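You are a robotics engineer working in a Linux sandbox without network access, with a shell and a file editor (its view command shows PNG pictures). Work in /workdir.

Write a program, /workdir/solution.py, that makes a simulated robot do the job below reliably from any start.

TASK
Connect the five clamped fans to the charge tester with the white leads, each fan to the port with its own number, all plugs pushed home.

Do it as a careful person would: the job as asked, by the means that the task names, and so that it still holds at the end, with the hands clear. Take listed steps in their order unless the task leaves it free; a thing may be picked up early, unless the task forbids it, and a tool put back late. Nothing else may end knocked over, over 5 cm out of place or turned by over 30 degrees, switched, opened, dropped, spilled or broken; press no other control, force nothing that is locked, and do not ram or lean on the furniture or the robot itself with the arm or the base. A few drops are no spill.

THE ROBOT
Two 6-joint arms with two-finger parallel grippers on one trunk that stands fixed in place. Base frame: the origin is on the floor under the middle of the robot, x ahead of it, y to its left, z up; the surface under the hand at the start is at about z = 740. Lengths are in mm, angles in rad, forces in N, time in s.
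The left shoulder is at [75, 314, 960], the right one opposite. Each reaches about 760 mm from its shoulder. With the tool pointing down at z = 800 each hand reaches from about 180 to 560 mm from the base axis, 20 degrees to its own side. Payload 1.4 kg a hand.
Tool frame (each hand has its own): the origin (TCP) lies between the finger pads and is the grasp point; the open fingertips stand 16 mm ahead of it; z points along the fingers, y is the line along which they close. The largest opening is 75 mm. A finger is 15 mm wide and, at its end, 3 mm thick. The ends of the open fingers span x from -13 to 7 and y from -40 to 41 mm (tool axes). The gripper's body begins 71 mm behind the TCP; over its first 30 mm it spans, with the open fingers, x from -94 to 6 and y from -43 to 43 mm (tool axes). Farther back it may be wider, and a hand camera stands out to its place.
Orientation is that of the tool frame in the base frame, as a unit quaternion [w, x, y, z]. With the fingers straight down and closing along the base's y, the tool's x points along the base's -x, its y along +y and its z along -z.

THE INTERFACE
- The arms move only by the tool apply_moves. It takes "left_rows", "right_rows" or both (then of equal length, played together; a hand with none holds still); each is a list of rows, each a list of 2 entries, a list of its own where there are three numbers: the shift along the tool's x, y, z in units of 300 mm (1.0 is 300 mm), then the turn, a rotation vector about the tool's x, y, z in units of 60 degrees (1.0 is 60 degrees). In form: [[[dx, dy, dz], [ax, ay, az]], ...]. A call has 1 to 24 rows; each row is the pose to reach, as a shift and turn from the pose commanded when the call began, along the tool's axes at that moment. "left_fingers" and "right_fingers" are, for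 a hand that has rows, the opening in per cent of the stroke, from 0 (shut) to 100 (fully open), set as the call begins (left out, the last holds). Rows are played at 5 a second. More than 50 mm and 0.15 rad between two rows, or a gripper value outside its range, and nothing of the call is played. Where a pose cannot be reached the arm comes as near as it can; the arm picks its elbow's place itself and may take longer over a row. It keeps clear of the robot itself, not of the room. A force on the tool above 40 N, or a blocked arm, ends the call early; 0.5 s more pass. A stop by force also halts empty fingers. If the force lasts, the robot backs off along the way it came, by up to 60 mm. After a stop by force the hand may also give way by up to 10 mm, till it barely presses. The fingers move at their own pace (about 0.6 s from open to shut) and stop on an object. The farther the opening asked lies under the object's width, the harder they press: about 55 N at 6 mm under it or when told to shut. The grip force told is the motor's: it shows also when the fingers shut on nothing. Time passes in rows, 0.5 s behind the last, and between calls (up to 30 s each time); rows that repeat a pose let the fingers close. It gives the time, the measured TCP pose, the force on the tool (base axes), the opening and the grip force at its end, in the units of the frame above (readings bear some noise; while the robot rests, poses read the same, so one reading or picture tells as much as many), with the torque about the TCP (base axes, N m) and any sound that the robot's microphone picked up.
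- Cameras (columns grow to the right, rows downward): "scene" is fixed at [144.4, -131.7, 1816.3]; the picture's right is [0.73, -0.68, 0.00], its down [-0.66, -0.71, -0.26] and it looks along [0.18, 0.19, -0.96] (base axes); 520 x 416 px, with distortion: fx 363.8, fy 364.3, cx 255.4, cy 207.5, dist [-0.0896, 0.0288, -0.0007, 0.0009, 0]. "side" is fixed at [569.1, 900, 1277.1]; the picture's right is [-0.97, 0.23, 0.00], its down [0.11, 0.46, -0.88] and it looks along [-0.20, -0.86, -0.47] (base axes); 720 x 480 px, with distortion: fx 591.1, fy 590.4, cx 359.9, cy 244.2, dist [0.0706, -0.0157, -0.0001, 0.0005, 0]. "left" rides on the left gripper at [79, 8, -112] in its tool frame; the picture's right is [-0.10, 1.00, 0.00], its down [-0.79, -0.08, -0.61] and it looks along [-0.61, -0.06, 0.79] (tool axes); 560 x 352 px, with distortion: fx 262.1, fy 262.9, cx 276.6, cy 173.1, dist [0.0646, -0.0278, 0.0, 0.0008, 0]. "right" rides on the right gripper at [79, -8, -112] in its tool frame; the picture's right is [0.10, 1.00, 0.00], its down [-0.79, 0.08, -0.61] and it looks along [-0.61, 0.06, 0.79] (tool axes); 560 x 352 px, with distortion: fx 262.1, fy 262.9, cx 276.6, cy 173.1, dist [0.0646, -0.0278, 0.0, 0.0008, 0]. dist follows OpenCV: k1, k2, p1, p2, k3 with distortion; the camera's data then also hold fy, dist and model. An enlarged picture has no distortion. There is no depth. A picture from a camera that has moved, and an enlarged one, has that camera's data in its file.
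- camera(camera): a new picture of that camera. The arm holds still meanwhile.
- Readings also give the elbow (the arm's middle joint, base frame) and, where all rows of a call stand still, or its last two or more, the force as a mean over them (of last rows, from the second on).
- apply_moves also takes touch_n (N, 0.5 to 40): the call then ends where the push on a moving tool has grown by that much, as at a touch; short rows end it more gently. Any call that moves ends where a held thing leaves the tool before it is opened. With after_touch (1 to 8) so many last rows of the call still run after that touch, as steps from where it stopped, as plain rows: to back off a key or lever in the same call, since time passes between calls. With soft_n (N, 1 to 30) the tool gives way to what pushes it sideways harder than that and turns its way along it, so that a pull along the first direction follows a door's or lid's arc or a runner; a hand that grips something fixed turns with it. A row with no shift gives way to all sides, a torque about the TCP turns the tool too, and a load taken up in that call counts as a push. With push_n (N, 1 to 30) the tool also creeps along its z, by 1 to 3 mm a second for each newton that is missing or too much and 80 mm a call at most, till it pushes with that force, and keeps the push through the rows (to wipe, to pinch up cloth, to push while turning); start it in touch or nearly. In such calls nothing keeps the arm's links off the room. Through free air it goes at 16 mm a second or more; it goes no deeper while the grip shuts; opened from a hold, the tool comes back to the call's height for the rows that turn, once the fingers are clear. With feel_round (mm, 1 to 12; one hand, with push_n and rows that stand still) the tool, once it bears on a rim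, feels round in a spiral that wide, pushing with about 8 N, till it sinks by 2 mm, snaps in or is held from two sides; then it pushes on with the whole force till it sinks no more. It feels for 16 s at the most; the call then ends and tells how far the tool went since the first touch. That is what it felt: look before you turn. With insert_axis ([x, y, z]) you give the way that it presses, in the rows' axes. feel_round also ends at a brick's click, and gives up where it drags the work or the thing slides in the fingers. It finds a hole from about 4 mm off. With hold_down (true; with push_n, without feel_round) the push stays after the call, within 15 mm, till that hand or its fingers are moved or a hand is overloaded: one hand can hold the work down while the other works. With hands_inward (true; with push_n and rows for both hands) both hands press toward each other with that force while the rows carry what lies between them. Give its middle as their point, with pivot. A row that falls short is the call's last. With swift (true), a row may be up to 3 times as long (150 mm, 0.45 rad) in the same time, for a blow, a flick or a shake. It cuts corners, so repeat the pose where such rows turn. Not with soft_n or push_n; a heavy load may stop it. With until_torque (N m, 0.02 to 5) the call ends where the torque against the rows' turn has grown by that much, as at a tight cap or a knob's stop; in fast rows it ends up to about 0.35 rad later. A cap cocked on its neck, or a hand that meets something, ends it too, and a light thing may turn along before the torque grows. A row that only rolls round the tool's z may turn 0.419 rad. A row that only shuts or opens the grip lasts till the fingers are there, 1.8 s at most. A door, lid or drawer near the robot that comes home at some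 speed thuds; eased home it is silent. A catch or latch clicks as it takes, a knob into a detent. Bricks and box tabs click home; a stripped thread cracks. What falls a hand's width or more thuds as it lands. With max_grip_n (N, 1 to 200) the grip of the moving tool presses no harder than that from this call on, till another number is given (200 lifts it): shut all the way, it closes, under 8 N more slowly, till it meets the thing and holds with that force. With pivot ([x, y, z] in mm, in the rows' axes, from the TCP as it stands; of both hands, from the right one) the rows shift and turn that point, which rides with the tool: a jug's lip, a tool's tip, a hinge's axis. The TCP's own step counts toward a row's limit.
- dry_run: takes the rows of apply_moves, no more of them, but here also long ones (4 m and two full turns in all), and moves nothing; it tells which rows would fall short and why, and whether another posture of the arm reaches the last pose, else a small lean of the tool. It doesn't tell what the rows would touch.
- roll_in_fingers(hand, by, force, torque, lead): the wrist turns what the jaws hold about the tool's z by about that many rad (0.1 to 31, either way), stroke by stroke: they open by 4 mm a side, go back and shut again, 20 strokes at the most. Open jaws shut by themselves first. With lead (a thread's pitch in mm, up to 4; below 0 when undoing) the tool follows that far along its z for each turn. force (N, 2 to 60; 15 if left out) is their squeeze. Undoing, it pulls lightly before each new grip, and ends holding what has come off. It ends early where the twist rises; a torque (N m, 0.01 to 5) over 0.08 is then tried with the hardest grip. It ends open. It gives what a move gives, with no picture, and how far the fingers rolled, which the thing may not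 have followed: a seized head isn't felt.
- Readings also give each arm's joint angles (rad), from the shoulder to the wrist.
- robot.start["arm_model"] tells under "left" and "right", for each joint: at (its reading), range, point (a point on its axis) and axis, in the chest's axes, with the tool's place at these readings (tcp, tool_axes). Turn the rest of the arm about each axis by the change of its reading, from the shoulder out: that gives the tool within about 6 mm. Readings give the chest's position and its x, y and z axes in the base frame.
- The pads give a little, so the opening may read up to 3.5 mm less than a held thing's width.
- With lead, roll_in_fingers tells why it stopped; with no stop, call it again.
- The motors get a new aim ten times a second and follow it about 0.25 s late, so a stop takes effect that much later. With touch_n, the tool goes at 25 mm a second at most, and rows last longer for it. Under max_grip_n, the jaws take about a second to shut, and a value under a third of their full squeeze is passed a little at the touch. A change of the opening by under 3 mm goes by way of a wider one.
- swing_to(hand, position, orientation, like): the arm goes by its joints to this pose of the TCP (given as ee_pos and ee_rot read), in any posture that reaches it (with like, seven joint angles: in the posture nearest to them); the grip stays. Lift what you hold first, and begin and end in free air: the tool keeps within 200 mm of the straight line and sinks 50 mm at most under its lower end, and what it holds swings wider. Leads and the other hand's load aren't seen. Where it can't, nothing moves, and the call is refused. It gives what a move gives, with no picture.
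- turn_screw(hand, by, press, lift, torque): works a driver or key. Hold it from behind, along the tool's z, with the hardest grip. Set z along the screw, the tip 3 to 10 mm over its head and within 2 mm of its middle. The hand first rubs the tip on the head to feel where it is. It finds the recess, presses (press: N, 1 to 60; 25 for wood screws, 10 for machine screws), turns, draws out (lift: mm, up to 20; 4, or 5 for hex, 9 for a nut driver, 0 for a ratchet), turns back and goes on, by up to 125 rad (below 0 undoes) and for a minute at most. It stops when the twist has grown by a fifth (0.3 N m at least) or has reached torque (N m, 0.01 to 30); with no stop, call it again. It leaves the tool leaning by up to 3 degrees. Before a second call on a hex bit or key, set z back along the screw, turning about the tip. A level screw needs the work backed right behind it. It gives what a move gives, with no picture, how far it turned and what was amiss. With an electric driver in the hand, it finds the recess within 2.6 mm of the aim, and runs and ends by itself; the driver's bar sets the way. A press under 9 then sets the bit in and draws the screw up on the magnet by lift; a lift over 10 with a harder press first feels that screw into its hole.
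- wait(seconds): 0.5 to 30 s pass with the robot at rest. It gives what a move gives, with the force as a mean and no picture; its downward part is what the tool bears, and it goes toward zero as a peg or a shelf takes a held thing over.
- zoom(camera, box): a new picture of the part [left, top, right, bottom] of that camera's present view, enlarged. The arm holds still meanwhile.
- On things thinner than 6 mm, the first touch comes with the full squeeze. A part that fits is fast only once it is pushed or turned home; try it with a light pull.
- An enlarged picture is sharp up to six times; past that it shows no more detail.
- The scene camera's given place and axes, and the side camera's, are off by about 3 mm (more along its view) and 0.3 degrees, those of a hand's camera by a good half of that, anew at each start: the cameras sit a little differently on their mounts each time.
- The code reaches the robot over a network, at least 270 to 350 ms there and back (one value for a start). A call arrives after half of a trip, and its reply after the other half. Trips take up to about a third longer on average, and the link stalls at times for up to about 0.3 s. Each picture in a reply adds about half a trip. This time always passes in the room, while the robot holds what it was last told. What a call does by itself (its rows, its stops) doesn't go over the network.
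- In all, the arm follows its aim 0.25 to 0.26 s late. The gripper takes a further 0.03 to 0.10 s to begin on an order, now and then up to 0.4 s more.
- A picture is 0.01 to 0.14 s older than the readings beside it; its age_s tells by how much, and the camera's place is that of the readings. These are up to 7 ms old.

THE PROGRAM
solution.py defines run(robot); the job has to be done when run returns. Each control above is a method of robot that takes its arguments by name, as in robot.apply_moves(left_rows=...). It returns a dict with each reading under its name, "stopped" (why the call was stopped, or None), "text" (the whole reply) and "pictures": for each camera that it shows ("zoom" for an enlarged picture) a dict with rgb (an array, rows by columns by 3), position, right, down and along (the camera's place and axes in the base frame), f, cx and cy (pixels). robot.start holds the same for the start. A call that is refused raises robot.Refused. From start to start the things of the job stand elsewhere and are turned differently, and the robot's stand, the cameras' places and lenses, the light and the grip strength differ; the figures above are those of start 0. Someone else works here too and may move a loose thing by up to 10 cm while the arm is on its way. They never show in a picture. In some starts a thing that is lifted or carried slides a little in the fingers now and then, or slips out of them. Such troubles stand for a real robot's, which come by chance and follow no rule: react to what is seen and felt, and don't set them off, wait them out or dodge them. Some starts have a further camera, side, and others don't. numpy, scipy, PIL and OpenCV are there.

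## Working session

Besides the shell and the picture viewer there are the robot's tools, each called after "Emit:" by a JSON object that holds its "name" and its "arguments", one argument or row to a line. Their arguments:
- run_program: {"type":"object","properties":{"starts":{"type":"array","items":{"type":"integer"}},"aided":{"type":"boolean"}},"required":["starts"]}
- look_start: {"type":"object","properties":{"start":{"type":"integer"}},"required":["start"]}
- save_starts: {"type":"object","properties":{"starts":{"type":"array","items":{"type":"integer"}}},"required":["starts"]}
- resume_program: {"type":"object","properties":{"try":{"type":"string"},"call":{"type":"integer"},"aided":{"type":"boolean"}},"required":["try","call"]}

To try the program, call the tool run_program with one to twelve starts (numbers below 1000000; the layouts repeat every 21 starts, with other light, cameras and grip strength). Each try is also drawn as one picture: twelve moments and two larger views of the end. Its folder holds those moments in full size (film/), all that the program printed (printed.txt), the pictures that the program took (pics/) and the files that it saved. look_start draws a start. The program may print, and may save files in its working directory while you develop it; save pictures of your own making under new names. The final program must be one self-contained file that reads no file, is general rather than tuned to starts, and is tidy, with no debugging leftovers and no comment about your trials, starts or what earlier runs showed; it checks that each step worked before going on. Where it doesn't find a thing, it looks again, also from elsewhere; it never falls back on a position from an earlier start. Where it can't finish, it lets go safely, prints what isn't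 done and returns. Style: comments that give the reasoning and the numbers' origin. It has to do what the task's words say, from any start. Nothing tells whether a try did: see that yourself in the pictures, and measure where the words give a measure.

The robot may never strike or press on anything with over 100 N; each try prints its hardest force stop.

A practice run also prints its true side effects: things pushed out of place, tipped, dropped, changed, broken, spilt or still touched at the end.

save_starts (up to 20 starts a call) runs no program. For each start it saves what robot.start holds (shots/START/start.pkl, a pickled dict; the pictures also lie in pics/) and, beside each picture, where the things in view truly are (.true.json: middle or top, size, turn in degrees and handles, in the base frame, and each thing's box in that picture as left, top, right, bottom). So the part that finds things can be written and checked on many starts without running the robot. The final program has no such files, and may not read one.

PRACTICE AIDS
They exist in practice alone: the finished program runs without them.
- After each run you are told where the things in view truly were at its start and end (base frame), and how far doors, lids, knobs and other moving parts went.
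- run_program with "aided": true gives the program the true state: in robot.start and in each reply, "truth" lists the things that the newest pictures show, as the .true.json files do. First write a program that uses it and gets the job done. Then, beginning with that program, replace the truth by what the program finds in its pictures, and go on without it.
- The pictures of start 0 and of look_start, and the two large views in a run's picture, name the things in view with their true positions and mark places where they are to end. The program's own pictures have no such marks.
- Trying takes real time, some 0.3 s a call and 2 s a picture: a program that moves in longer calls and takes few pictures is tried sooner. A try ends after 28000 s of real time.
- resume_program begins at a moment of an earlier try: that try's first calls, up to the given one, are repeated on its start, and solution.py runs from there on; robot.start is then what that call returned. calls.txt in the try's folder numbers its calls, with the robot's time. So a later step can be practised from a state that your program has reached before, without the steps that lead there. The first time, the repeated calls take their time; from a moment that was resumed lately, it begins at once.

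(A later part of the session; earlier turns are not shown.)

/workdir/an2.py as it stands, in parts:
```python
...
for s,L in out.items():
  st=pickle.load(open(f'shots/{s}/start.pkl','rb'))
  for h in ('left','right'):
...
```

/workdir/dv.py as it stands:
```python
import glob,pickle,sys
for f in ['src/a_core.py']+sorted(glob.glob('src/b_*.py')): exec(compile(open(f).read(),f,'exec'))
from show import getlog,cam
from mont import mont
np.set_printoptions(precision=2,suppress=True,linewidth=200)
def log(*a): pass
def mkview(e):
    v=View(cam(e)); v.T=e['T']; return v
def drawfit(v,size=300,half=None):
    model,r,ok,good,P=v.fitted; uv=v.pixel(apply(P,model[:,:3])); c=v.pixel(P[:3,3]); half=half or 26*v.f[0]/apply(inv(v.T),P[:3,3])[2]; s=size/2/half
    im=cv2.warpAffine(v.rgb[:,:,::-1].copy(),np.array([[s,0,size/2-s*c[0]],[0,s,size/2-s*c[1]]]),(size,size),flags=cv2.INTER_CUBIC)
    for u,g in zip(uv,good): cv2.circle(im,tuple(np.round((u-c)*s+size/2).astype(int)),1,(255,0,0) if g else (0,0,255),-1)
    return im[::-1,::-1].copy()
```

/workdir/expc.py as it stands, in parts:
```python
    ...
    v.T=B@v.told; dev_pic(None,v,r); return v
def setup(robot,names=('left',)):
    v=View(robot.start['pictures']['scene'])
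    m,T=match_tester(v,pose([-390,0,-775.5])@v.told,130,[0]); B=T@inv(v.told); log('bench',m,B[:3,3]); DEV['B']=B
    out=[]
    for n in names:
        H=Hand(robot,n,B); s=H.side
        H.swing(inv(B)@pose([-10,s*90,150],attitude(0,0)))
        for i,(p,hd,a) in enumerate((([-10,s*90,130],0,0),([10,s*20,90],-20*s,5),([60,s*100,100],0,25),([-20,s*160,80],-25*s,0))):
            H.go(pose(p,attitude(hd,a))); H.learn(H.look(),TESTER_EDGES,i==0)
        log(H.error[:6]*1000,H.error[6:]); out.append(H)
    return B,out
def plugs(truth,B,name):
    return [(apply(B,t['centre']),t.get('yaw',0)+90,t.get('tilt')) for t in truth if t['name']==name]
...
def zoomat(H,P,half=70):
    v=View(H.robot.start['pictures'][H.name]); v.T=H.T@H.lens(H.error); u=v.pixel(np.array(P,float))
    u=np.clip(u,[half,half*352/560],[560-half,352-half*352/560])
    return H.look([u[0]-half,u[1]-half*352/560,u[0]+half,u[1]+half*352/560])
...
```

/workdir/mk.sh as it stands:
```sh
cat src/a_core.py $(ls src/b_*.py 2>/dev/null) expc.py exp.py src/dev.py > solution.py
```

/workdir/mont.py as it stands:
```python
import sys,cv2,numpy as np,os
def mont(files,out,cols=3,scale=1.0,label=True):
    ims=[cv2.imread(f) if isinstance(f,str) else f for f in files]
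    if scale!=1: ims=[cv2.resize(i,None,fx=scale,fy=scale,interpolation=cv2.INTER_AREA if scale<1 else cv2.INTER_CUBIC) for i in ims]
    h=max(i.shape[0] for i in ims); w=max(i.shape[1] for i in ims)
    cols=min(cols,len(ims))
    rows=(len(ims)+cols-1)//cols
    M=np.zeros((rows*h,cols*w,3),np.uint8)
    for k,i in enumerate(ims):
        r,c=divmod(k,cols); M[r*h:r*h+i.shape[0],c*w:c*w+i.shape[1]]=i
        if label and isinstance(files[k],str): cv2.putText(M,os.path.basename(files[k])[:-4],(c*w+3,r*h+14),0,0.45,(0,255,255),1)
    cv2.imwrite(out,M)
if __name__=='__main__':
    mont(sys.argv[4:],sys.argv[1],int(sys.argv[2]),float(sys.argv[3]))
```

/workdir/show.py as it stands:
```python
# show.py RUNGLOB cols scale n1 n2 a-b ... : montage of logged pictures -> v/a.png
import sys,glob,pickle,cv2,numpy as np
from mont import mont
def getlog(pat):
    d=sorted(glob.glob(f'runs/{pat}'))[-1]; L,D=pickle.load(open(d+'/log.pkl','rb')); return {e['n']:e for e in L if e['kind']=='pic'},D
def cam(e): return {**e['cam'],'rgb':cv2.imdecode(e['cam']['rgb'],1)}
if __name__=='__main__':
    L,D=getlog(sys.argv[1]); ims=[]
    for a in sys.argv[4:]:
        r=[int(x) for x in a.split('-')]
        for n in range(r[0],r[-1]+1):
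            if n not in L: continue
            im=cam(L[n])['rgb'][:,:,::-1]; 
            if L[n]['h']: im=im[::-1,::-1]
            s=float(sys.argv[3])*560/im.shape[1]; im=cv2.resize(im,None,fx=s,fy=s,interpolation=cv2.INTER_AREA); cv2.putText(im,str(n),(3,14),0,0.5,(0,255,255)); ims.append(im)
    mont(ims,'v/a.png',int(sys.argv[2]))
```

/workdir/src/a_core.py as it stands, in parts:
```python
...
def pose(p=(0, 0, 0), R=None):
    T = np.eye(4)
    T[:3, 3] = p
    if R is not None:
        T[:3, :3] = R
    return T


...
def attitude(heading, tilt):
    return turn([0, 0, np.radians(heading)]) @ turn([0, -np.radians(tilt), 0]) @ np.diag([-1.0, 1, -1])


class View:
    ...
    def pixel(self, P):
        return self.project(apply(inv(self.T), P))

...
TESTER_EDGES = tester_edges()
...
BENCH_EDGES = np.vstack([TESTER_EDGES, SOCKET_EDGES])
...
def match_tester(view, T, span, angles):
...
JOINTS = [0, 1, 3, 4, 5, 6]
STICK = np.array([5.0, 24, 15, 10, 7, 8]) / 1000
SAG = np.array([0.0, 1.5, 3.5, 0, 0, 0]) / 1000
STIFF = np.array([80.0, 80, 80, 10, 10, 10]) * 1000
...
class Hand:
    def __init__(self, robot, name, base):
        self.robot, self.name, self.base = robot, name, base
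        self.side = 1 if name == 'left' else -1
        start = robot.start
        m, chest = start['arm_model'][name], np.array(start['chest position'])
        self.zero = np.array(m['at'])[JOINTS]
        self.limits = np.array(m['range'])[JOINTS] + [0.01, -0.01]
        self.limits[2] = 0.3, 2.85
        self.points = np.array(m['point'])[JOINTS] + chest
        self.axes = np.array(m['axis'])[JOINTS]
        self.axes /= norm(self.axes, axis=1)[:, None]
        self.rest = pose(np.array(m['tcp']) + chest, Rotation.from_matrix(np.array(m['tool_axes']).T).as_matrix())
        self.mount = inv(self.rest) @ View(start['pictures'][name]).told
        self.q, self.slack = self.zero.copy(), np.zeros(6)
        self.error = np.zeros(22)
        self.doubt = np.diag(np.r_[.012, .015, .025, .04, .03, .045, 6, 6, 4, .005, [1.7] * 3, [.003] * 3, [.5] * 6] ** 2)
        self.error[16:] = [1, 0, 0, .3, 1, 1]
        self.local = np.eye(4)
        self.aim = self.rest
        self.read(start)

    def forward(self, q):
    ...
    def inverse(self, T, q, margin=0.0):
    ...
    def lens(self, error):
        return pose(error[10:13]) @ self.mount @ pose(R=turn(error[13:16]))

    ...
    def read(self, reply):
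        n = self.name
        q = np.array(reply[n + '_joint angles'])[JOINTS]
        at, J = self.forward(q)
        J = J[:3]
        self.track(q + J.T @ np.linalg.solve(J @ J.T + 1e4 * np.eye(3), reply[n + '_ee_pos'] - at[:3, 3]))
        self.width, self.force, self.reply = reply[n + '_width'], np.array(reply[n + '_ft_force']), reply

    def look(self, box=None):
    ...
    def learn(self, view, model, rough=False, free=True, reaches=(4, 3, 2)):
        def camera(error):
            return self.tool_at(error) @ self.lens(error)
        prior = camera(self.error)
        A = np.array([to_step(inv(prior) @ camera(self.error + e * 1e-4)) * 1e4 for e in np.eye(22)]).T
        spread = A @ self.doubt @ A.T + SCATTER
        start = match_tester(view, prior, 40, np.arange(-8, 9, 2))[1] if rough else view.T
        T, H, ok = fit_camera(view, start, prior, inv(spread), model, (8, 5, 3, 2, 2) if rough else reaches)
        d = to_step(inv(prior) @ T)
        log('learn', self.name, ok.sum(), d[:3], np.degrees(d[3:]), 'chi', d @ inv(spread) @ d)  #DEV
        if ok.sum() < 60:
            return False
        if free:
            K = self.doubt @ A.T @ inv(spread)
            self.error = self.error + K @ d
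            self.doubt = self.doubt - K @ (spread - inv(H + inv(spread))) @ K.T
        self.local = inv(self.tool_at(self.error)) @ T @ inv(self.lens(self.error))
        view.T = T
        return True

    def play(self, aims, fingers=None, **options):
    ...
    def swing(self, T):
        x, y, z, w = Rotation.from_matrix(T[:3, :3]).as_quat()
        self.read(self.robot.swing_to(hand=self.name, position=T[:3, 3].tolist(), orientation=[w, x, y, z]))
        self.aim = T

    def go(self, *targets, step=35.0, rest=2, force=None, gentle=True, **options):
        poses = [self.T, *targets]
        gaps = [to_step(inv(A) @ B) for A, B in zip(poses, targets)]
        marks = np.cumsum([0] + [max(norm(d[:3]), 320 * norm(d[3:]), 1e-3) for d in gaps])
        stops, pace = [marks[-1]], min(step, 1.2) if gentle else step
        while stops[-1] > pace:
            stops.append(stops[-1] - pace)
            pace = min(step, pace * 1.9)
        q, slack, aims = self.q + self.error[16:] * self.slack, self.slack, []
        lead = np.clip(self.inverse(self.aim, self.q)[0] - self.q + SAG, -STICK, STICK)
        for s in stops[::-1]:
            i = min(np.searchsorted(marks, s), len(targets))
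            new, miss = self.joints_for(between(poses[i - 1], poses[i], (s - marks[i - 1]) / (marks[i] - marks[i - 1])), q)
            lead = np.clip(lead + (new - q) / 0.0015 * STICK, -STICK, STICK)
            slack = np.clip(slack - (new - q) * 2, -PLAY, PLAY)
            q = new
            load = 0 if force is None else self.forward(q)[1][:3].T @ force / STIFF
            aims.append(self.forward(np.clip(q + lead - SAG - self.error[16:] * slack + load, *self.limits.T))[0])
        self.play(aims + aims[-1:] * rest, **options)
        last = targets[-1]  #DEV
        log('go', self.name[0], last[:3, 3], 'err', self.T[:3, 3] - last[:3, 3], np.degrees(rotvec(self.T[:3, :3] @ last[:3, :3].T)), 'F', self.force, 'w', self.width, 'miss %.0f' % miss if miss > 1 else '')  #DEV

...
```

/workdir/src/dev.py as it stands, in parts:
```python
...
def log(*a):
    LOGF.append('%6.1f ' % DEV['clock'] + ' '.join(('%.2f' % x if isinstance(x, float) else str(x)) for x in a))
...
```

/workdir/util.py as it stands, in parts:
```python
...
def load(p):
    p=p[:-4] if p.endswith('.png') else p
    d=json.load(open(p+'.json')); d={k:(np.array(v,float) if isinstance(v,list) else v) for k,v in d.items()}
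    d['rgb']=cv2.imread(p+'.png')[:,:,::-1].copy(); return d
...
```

```bash
cd /workdir && grep -E 'learn|PIC|go' runs/009_start0/log.txt | sed -n 12,45p | cut -c1-160; python3 show.py '009*' 4 0.8 6-12 14 32 38-43
```

```text
  15.2 learn left 156 [ 1.  -0.5 -1. ] [-0.1  0.4  0.2] chi 4.67
  20.5 go l [ 45.8 239.1   5.6] err [-3.2 -1.  -2.6] [-0.2  0.7 -0.4] F [-0.7 -0.5  1.5] w 34.00 
  20.5 PIC 5
  23.5 go l [ 38.4 240.  -20.2] err [-6.  -0.1  0.1] [-0.   1.4 -0.5] F [-2.7 -0.3  6.5] w 33.70 
  23.5 PIC 6
  28.0 go l [ 35.3 240.1   4.9] err [ 2.6 -0.5  2.7] [-0.1 -0.3  0.1] F [ 0.9  0.5 -2.4] w 11.20 
  28.0 PIC 7
  33.1 go l [107.2  70.   43.9] err [-1.1  0.  -0.9] [0.1 0.1 0. ] F [0.2 0.  0.4] w 11.20 
  33.1 PIC 8
  33.1 learn left 200 [0.1 0.6 0.1] [-0.1 -0.2  0.1] chi 1.63
  33.1 PIC 9
  36.7 go l [133.9  69.5  30.2] err [-0.  -1.6  0.7] [-0.4 -0.1 -0.4] F [-4.2  2.4  0.6] w 11.20 
  38.8 go l [142.9  69.5  30.2] err [-0.4 -1.7 -0.1] [-0.2 -0.  -0.3] F [-3.4  1.7  0. ] w 11.20 
  38.8 PIC 10
  38.8 learn left 90 [-0.5  0.7 -0.5] [ 0.  -0.1  0.1] chi 1.75
  41.6 go l [149.9  69.5  30.2] err [-1.1 -3.2  1.9] [-0.  -0.1 -0.1] F [-3.9  1.2  0.4] w 11.20 
  41.6 PIC 11
  41.6 learn left 74 [-0.6  0.3 -0.6] [ 0.1 -0.1  0.2] chi 2.20
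  44.5 go l [136.3  66.3  32.7] err [-0.9  0.6 -2.5] [ 0.1  0.5 -0.1] F [ 3.6 -1.9 -0.2] w 11.20 
  44.5 PIC 12
  44.5 learn left 106 [ 0.1 -0.4  0.4] [0.2 0.1 0. ] chi 1.46
  47.2 go l [142.9  69.5  30.2] err [-2.1 -0.4  0.2] [0. 0. 0.] F [-3.4  1.2  0.3] w 11.20 
  47.2 PIC 13
  47.2 learn left 90 [-0.6  0.6 -0.1] [-0.  -0.1  0.1] chi 1.50
  50.2 go l [149.9  69.5  30.2] err [-0.5 -2.2  1.7] [ 0.2 -0.1 -0.2] F [-4.8  1.6  0. ] w 11.20 
  50.2 PIC 14
  50.2 learn left 74 [-1.1  0.4 -0.9] [ 0.1 -0.2  0. ] chi 3.54
  53.1 go l [136.2  66.7  32.6] err [-2.3  0.6 -2.9] [ 0.2  0.7 -0.1] F [ 3.7 -1.1 -0.8] w 11.20 
  53.1 PIC 15
  53.1 learn left 110 [-0.1 -0.5  0.4] [0.2 0.1 0. ] chi 1.69
  55.7 go l [142.9  69.5  31.2] err [ 2.  -1.2  1.5] [-0.  -0.4  0.2] F [-3.2  1.4  0.8] w 11.20 
  55.7 PIC 16
  55.7 learn left 74 [-0.8  0.7 -0.4] [-0.  -0.2  0. ] chi 2.12
  58.6 go l [149.9  69.5  31.2] err [-0.9 -1.9  1.6] [-0.1 -0.2 -0.2] F [-5.1  2.1  0.7] w 11.20 
```

View /workdir/v/a.png

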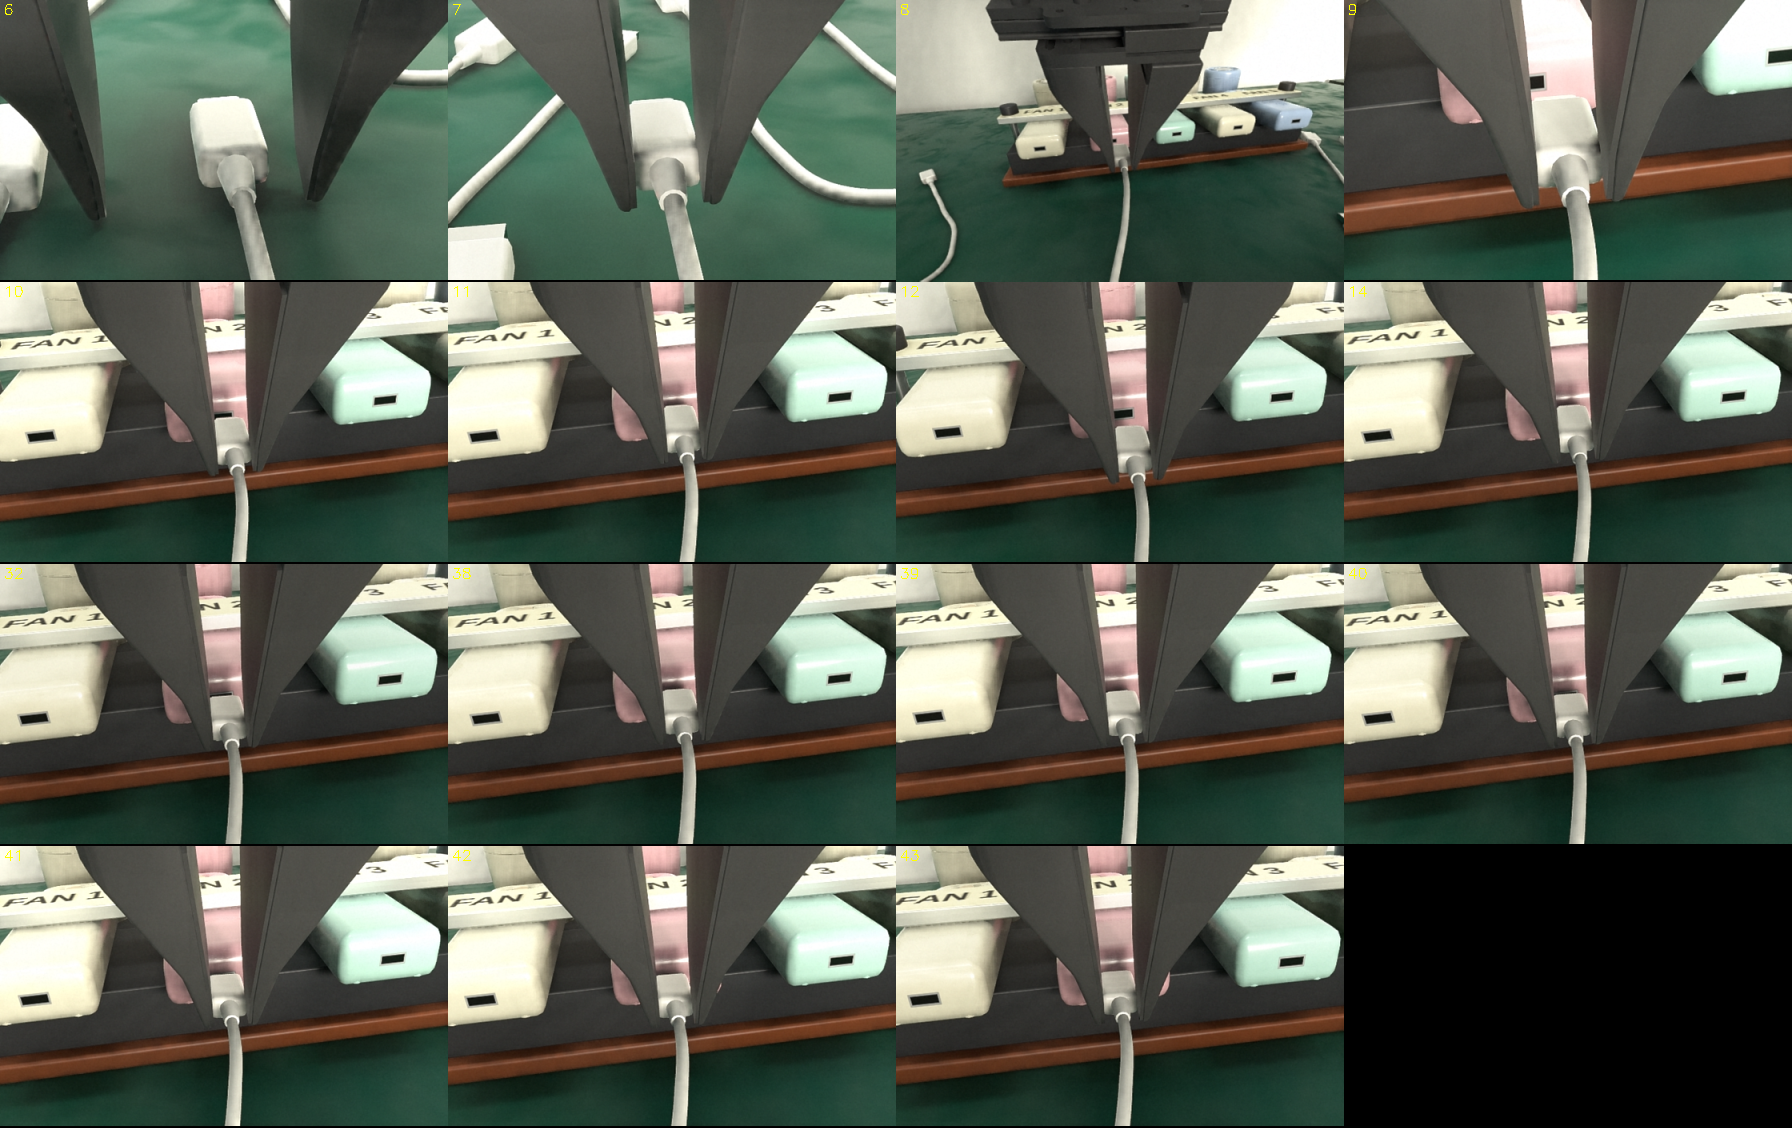

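```bash
cd /workdir
cat > exp.py <<'E'
def run(robot):
    out=DEV['stair']=[]
    for n,s in (('left',1),('right',-1)):
        H=Hand(robot,n,np.eye(4)); home=H.aim
        for p,t in (([560,s*120,850],28),([360,s*150,850],10)):
            H.swing(pose(p,attitude(0,t))); q0=H.inverse(H.aim,H.q)[0]; st=np.array([1.5,1.5,1.5,1.5,1.5,1.5])/1000; rec=[]
            for sg in (1,-1):
                q=H.q+sg*STICK*0.5
                for i in range(20):
                    q=q+sg*st; H.play([H.forward(q)[0]]*2); rec.append((q,H.q.copy(),np.array(H.reply[n+'_joint angles'])[JOINTS]))
            out.append(np.array(rec))
        H.swing(home)
E
sh mk.sh
```

```text
(no output)
```

Emit:
{"name": "run_program", "arguments": {
  "starts": [0,1,3],
  "aided": true
}}

```text
start 0: the program ran to its end; ended at 212 s after 166 calls; force stops 0; side effects: none; picture: runs/010_start0/film.png
truly, at the start (base frame, mm): charging lead middle [543.0, 265.0, 742.0]; wide plug middle [603.0, 335.0, 744.0], turned -54.0 degrees; small plug middle [628.0, 301.0, 744.0], turned -54.0 degrees; charging lead middle [449.0, 347.0, 742.0]; wide plug middle [538.0, 374.0, 744.0], turned -86.0 degrees; small plug middle [541.0, 332.0, 744.0], turned -86.0 degrees; charging lead middle [355.0, 238.0, 742.0]; wide plug middle [424.0, 300.0, 744.0], turned -61.0 degrees; small plug middle [444.0, 263.0, 744.0], turned -61.0 degrees; charging lead middle [437.0, -157.0, 757.0]; wide plug middle [464.0, -85.0, 744.0], turned -104.0 degrees; small plug middle [455.0, -125.0, 745.0], turned -104.0 degrees; charging lead middle [521.0, -167.0, 742.0]; wide plug middle [610.0, -195.0, 744.0], turned -121.0 degrees; small plug middle [588.0, -231.0, 744.0], turned -121.0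 degrees
truly, at the end (base frame, mm): charging lead middle [543.0, 265.0, 742.0]; wide plug middle [603.0, 335.0, 744.0], turned -54.0 degrees; small plug middle [628.0, 301.0, 744.0], turned -54.0 degrees; charging lead middle [449.0, 347.0, 742.0]; wide plug middle [538.0, 374.0, 744.0], turned -86.0 degrees; small plug middle [541.0, 332.0, 744.0], turned -86.0 degrees; charging lead middle [355.0, 238.0, 742.0]; wide plug middle [424.0, 300.0, 744.0], turned -61.0 degrees; small plug middle [444.0, 263.0, 744.0], turned -61.0 degrees; charging lead middle [437.0, -157.0, 757.0]; wide plug middle [464.0, -85.0, 744.0], turned -104.0 degrees; small plug middle [455.0, -125.0, 745.0], turned -104.0 degrees; charging lead middle [521.0, -167.0, 742.0]; wide plug middle [610.0, -195.0, 744.0], turned -121.0 degrees; small plug middle [588.0, -231.0, 744.0], turned -121.0 degrees

start 1: the program ran to its end; ended at 213 s after 166 calls; force stops 0; side effects: none; picture: runs/010_start1/film.png
truly, at the start (base frame, mm): charging lead middle [401.0, 508.0, 742.0]; wide plug middle [486.0, 545.0, 744.0], turned -79.0 degrees; small plug middle [494.0, 504.0, 744.0], turned -79.0 degrees; charging lead middle [375.0, 427.0, 742.0]; wide plug middle [468.0, 425.0, 744.0], turned -104.0 degrees; small plug middle [457.0, 384.0, 744.0], turned -104.0 degrees; charging lead middle [485.0, 306.0, 742.0]; wide plug middle [578.0, 304.0, 744.0], turned -105.0 degrees; small plug middle [567.0, 263.0, 744.0], turned -105.0 degrees; charging lead middle [461.0, -159.0, 742.0]; wide plug middle [554.0, -183.0, 744.0], turned -126.0 degrees; small plug middle [529.0, -217.0, 744.0], turned -126.0 degrees; charging lead middle [399.0, -292.0, 742.0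]; wide plug middle [492.0, -301.0, 744.0], turned -108.0 degrees; small plug middle [479.0, -340.0, 744.0], turned -108.0 degrees
truly, at the end (base frame, mm): charging lead middle [401.0, 508.0, 742.0]; wide plug middle [486.0, 545.0, 744.0], turned -79.0 degrees; small plug middle [494.0, 504.0, 744.0], turned -79.0 degrees; charging lead middle [375.0, 427.0, 742.0]; wide plug middle [468.0, 425.0, 744.0], turned -104.0 degrees; small plug middle [457.0, 384.0, 744.0], turned -104.0 degrees; charging lead middle [485.0, 306.0, 742.0]; wide plug middle [578.0, 304.0, 744.0], turned -105.0 degrees; small plug middle [567.0, 263.0, 744.0], turned -105.0 degrees; charging lead middle [461.0, -159.0, 742.0]; wide plug middle [554.0, -183.0, 744.0], turned -126.0 degrees; small plug middle [529.0, -217.0, 744.0], turned -126.0 degrees; charging lead middle [399.0, -292.0, 742.0]; wide plug middle [492.0, -301.0, 744.0], turned -108.0 degrees; small plug middle [479.0, -340.0, 744.0], turned -108.0 degrees

start 3: the program ran to its end; ended at 223 s after 166 calls; force stops 0; side effects: none; picture: runs/010_start3/film.png
truly, at the start (base frame, mm): charging lead middle [446.0, 478.0, 742.0]; wide plug middle [536.0, 497.0, 744.0], turned -91.0 degrees; small plug middle [535.0, 455.0, 744.0], turned -91.0 degrees; charging lead middle [416.0, 307.0, 742.0]; wide plug middle [495.0, 355.0, 744.0], turned -72.0 degrees; small plug middle [508.0, 315.0, 744.0], turned -72.0 degrees; charging lead middle [509.0, 256.0, 742.0]; wide plug middle [579.0, 317.0, 744.0], turned -62.0 degrees; small plug middle [599.0, 280.0, 744.0], turned -62.0 degrees; charging lead middle [499.0, -217.0, 742.0]; wide plug middle [585.0, -183.0, 744.0], turned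 -81.0 degrees; small plug middle [592.0, -224.0, 744.0], turned -81.0 degrees; charging lead middle [377.0, -314.0, 742.0]; wide plug middle [466.0, -286.0, 744.0], turned -85.0 degrees; small plug middle [469.0, -328.0, 744.0], turned -85.0 degrees
truly, at the end (base frame, mm): charging lead middle [446.0, 478.0, 742.0]; wide plug middle [536.0, 497.0, 744.0], turned -91.0 degrees; small plug middle [535.0, 455.0, 744.0], turned -91.0 degrees; charging lead middle [416.0, 307.0, 742.0]; wide plug middle [495.0, 355.0, 744.0], turned -72.0 degrees; small plug middle [508.0, 315.0, 744.0], turned -72.0 degrees; charging lead middle [509.0, 256.0, 742.0]; wide plug middle [579.0, 317.0, 744.0], turned -62.0 degrees; small plug middle [599.0, 280.0, 744.0], turned -62.0 degrees; charging lead middle [499.0, -217.0, 742.0]; wide plug middle [585.0, -183.0, 744.0], turned -81.0 degrees; small plug middle [592.0, -224.0, 744.0], turned -81.0 degrees; charging lead middle [377.0, -314.0, 742.0]; wide plug middle [466.0, -286.0, 744.0], turned -85.0 degrees; small plug middle [469.0, -328.0, 744.0], turned -85.0 degrees
```

```bash
cd /workdir && python3 -c "import matplotlib; print(matplotlib.__version__)"; cat > an6.py <<'E'
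from dv import *
rows=[]
for s in (0,1,3):
    L,D=getlog('010_start%d'%s)
    for rec in D['stair']:
        for j in range(6):
            im=np.full((110,300,3),255,np.uint8); lead=(rec[:,0,j]-rec[:,1,j])*1000
            for g in range(0,41,5): cv2.line(im,(0,105-int(g*2.6)),(300,105-int(g*2.6)),(200,200,200) if g%10 else (140,140,140))
            for k,c in ((0,(255,0,0)),(20,(0,0,255))):
                pts=np.c_[np.arange(20)*15+5,105-2.6*lead[k:k+20]*(1 if k==0 else -1)].astype(np.int32); cv2.polylines(im,[pts],False,c,1,cv2.LINE_AA)
            rows.append(im)
mont(rows,'v/a.png',6)
E
python3 an6.py
```

```text
Traceback (most recent call last):
  File "<string>", line 1, in <module>
    import matplotlib; print(matplotlib.__version__)
    ^^^^^^^^^^^^^^^^^
ModuleNotFoundError: No module named 'matplotlib'
```

View /workdir/v/a.png

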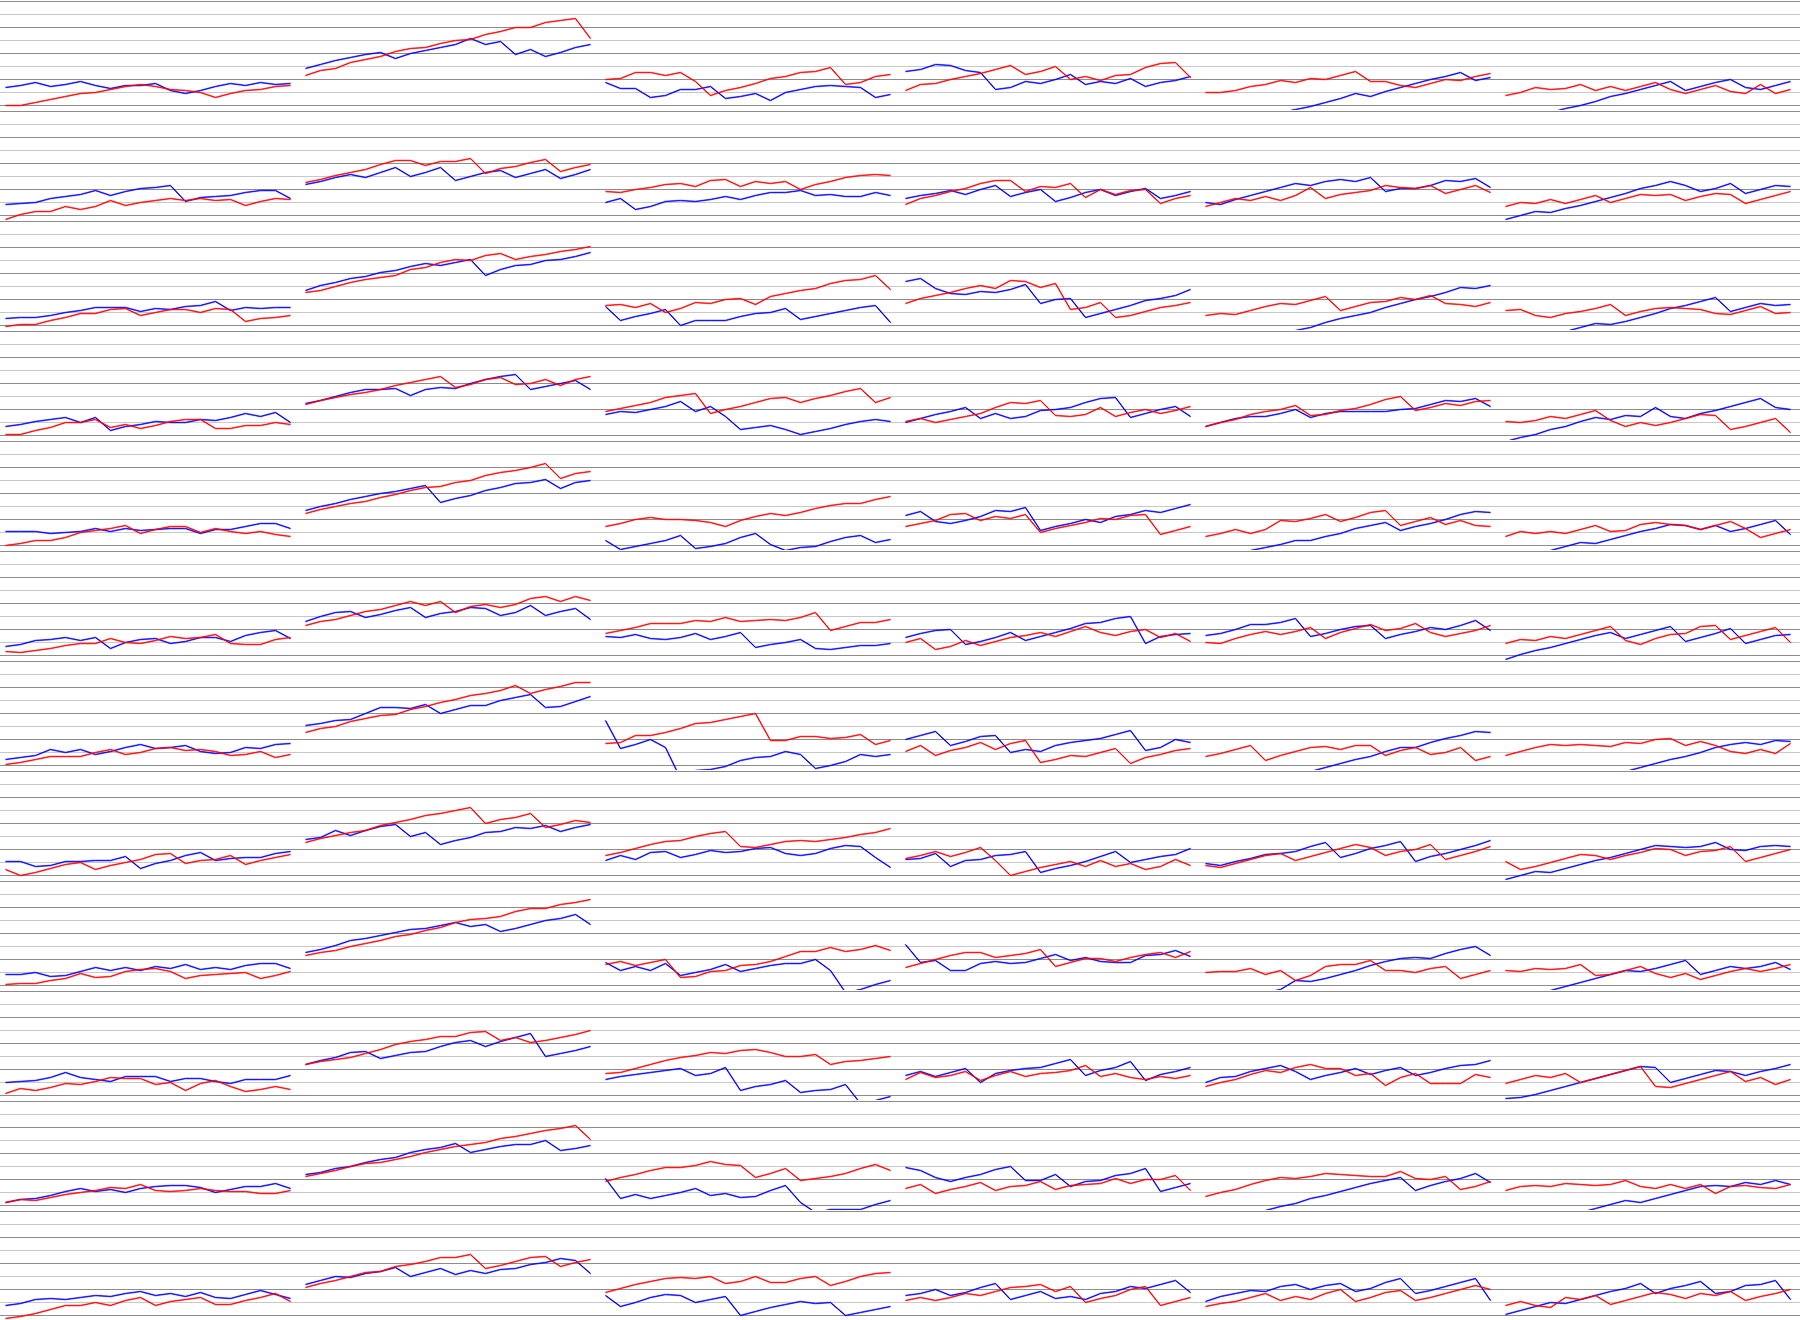

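```bash
cd /workdir
cat > an7.py <<'E'
from dv import *
import time
ims=[]
for s in range(20):
    st=pickle.load(open(f'shots/{s}/start.pkl','rb')); out=[]
    for c in ('scene','side'):
        if c not in st['pictures']: continue
        v=View(st['pictures'][c]); t=time.time()
        m,T=match_tester(v,pose([-390,0,-775.5])@v.told,150,[0]); B=T@inv(v.told); out.append('%s %.2f %s'%(c,m,-B[:2,3]))
        if c=='scene':
            v.T=T; im=v.rgb[:,:,::-1].copy()
            for u in v.pixel(TESTER_EDGES[-110:,:3]): cv2.circle(im,tuple(u.round().astype(int)),0,(0,0,255))
            im=cv2.resize(im,(360,280)); cv2.putText(im,str(s),(3,14),0,.5,(0,255,255)); ims.append(im)
    print(s,out,np.round(st['left_ee_pos']),np.round(st['right_ee_pos']),st['pictures']['left']['rgb'].shape,round(st['pictures']['left']['f']))
mont(ims,'v/a.png',5)
E
python3 an7.py
```

```text
0 ['scene 0.89 [393.  21.]', 'side 0.87 [399.  15.]'] [227. 501. 961.] [ 290. -422.  961.] (352, 560, 3) 262
1 ['scene 0.89 [396.  66.]', 'side 0.92 [397.5  69. ]'] [204. 523. 986.] [ 301. -394.  962.] (352, 560, 3) 262
2 ['scene 0.85 [391.5 -67.5]', 'side 0.90 [402. -72.]'] [302. 136. 964.] [ 254. -470.  961.] (352, 560, 3) 262
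3 ['scene 0.93 [442.5  24. ]', 'side 0.87 [445.5  19.5]'] [ 233.  501. 1003.] [ 286. -425. 1009.] (352, 560, 3) 262
4 ['scene 0.90 [393. -30.]', 'side 0.91 [393.  -34.5]'] [250. 480. 960.] [ 276. -447. 1018.] (352, 560, 3) 262
5 ['scene 0.73 [345.  -28.5]', 'side 0.88 [354.  -31.5]'] [ 249.  481. 1015.] [ 317. -101.  964.] (352, 560, 3) 262
6 ['scene 0.92 [396.   19.5]', 'side 0.92 [399.   9.]'] [ 228.  500. 1022.] [ 289. -419.  992.] (352, 560, 3) 262
7 ['scene 0.90 [402.   25.5]', 'side 0.90 [399.   16.5]'] [ 228.  498. 1010.] [ 289. -420.  960.] (352, 560, 3) 262
8 ['scene 0.77 [384.  42.]', 'side 0.89 [396.  18.]'] [343. 195. 963.] [267. -35. 964.] (352, 560, 3) 262
9 ['scene 0.89 [348.  -28.5]', 'side 0.88 [348. -39.]'] [248. 481. 996.] [ 276. -443.  962.] (352, 560, 3) 262
10 ['scene 0.80 [346.5  18. ]', 'side 0.89 [340.5  24. ]'] [316. 231. 965.] [269. -30. 964.] (352, 560, 3) 262
11 ['scene 0.83 [453.   64.5]', 'side 0.90 [442.5  69. ]'] [ 211.  515. 1007.] [ 297. -400.  962.] (352, 560, 3) 262
12 ['scene 0.64 [348.  -31.5]', 'side 0.93 [343.5 -33. ]'] [346. 192. 964.] [ 313. -112.  986.] (352, 560, 3) 262
13 ['scene 0.92 [399.  -28.5]', 'side 0.85 [399.  -25.5]'] [282. 175. 999.] [ 273. -445.  961.] (352, 560, 3) 262
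14 ['scene 0.82 [348.  -76.5]', 'side 0.90 [348.  -67.5]'] [269. 453. 992.] [ 256. -473.  961.] (352, 560, 3) 262
15 ['scene 0.89 [393.   82.5]', 'side 0.92 [399.  78.]'] [ 315.  236. 1000.] [ 301. -394.  998.] (352, 560, 3) 262
16 ['scene 0.93 [396.   70.5]', 'side 0.90 [397.5  64.5]'] [283. 278. 964.] [ 300. -392.  962.] (352, 560, 3) 262
17 ['scene 0.91 [340.5 -27. ]', 'side 0.93 [351.  -22.5]'] [299. 148. 964.] [ 274. -442.  980.] (352, 560, 3) 262
18 ['scene 0.57 [388.5 -81. ]', 'side 0.91 [394.5 -78. ]'] [266. 454. 962.] [ 302. -138. 1011.] (352, 560, 3) 262
19 ['scene 0.80 [397.5 -84. ]', 'side 0.89 [394.5 -85.5]'] [ 267.  453. 1000.] [ 258. -474. 1000.] (352, 560, 3) 262
```

View /workdir/v/a.png

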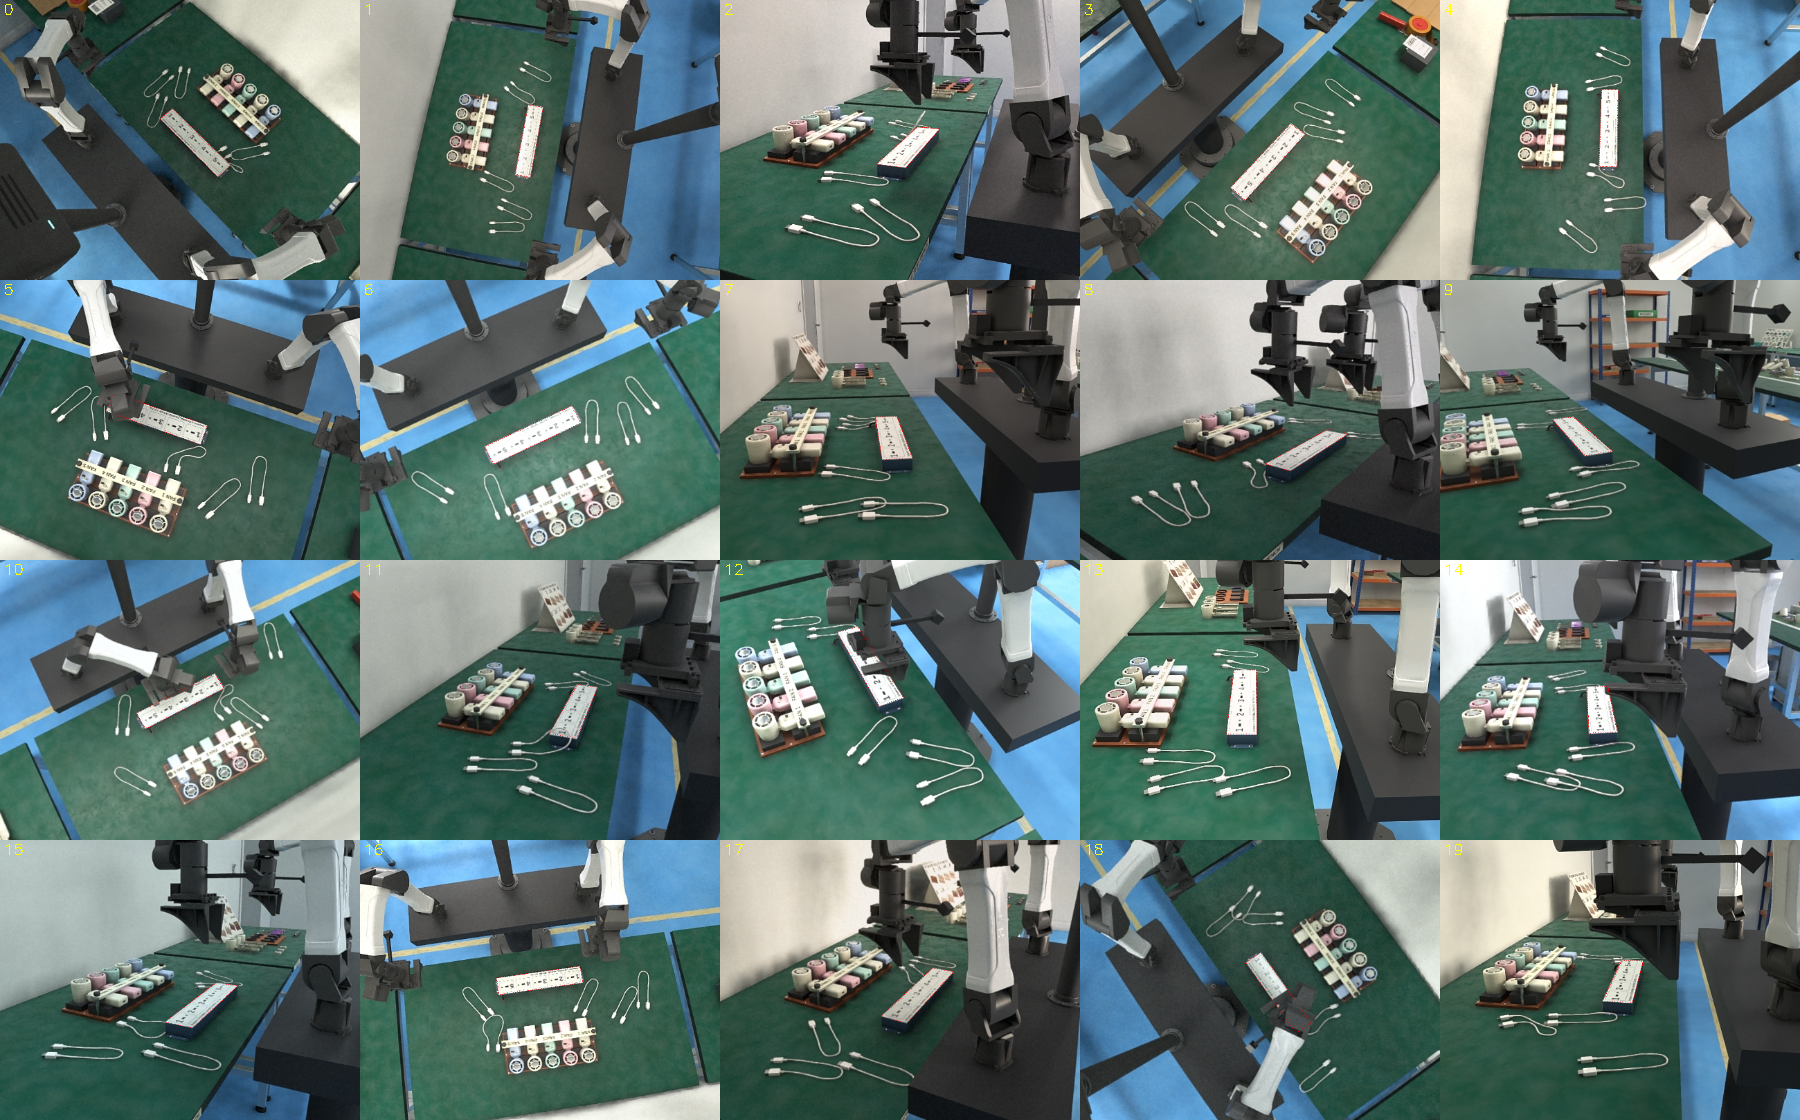

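```bash
cd /workdir && python3 - <<'E'
s=open('src/a_core.py').read()
s=s.replace("STICK = np.array([5.0, 24, 15, 10, 7, 8]) / 1000","STICK = np.array([7.0, 22, 11, 11, 10, 8.5]) / 1000")
s=s.replace("SAG = np.array([0.0, 1.5, 3.5, 0, 0, 0]) / 1000","SAG = np.array([0.0, 1.5, 4, 0, 0, 0]) / 1000")
s=s.replace(".045, 6, 6, 4,",".045, 12, 15, 4,")
s=s.replace("match_tester(view, prior, 40,","match_tester(view, prior, 55,")
s=s.replace("        q, slack, aims = self.q + self.error[16:] * self.slack, self.slack, []\n","        q, slack, aims = self.q + self.error[16:] * self.slack, self.slack, []\n        trace = [(self.q, self.inverse(self.aim, self.q)[0])]  #DEV\n")
s=s.replace("        self.play(aims + aims[-1:] * rest, **options)\n","            trace.append((q - self.error[16:] * slack, q + lead - SAG - self.error[16:] * slack + load))  #DEV\n        self.play(aims + aims[-1:] * rest, **options)\n        DEV.setdefault('go', []).append(dict(h=self.name, trace=np.array(trace), q=self.q, force=force, rest=rest, J=self.forward(self.q), gentle=gentle, T=self.T))  #DEV\n")
open('src/a_core.py','w').write(s)
s=open('expc.py').read()
a=s.index('def setup'); b=s.index('def plugs')
s=s[:a]+'''def park(H): H.swing(pose([300,H.side*430,1000],attitude(0,0)))
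def setup(robot,names=('left',)):
    hands={n:Hand(robot,n,np.eye(4)) for n in ('left','right')}
    for H in hands.values(): park(H)
    v=View(robot.camera(camera='scene')['pictures']['scene'])
    m,T=match_tester(v,pose([-390,0,-775.5])@v.told,150,[0]); B=T@inv(v.told); log('bench',m,B[:3,3]); DEV['B']=B
    out=[]
    for n in names:
        if out: park(out[-1])
        H=hands[n]; H.base=B; s=H.side
        H.swing(inv(B)@pose([-10,s*90,150],attitude(0,0)))
        for i,(p,hd,a) in enumerate((([-10,s*90,130],0,0),([10,s*10,90],-30*s,5),([-20,s*170,80],-30*s,0),([-10,s*60,70],20*s,12),([-42,s*70,60],0,0))):
            H.go(pose(p,attitude(hd,a)),fingers=75); H.learn(H.look(),BENCH_EDGES if i else TESTER_EDGES,i==0)
        DEV['tag']='tips'; H.look([180,90,380,216]); DEV['tag']=None
        log(H.error[:6]*1000,H.error[6:]); out.append(H); DEV[n]=(H.mount,H.error,H.doubt)
    return B,out
'''+s[b:]
open('expc.py','w').write(s)
E
cat > exp.py <<'E'
def run(robot):
    B,(R,L)=setup(robot,('right','left'))
    L.go(pose([0,60,40],attitude(0,0)),fingers=12); DEV['tag']='shut'; L.learn(L.look(),BENCH_EDGES); L.look([180,90,380,216]); DEV['Ltool']=L.T; DEV['Llens']=L.lens(L.error)
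    R.swing(inv(B)@pose([0,-200,120],attitude(80,0))); R.go(pose([0,-130,70],attitude(85,10))); DEV['tag']='other'; R.learn(R.look(),BENCH_EDGES); zoomat(R,[0,60,50],90)
E
sh mk.sh
```

```text
(no output)
```

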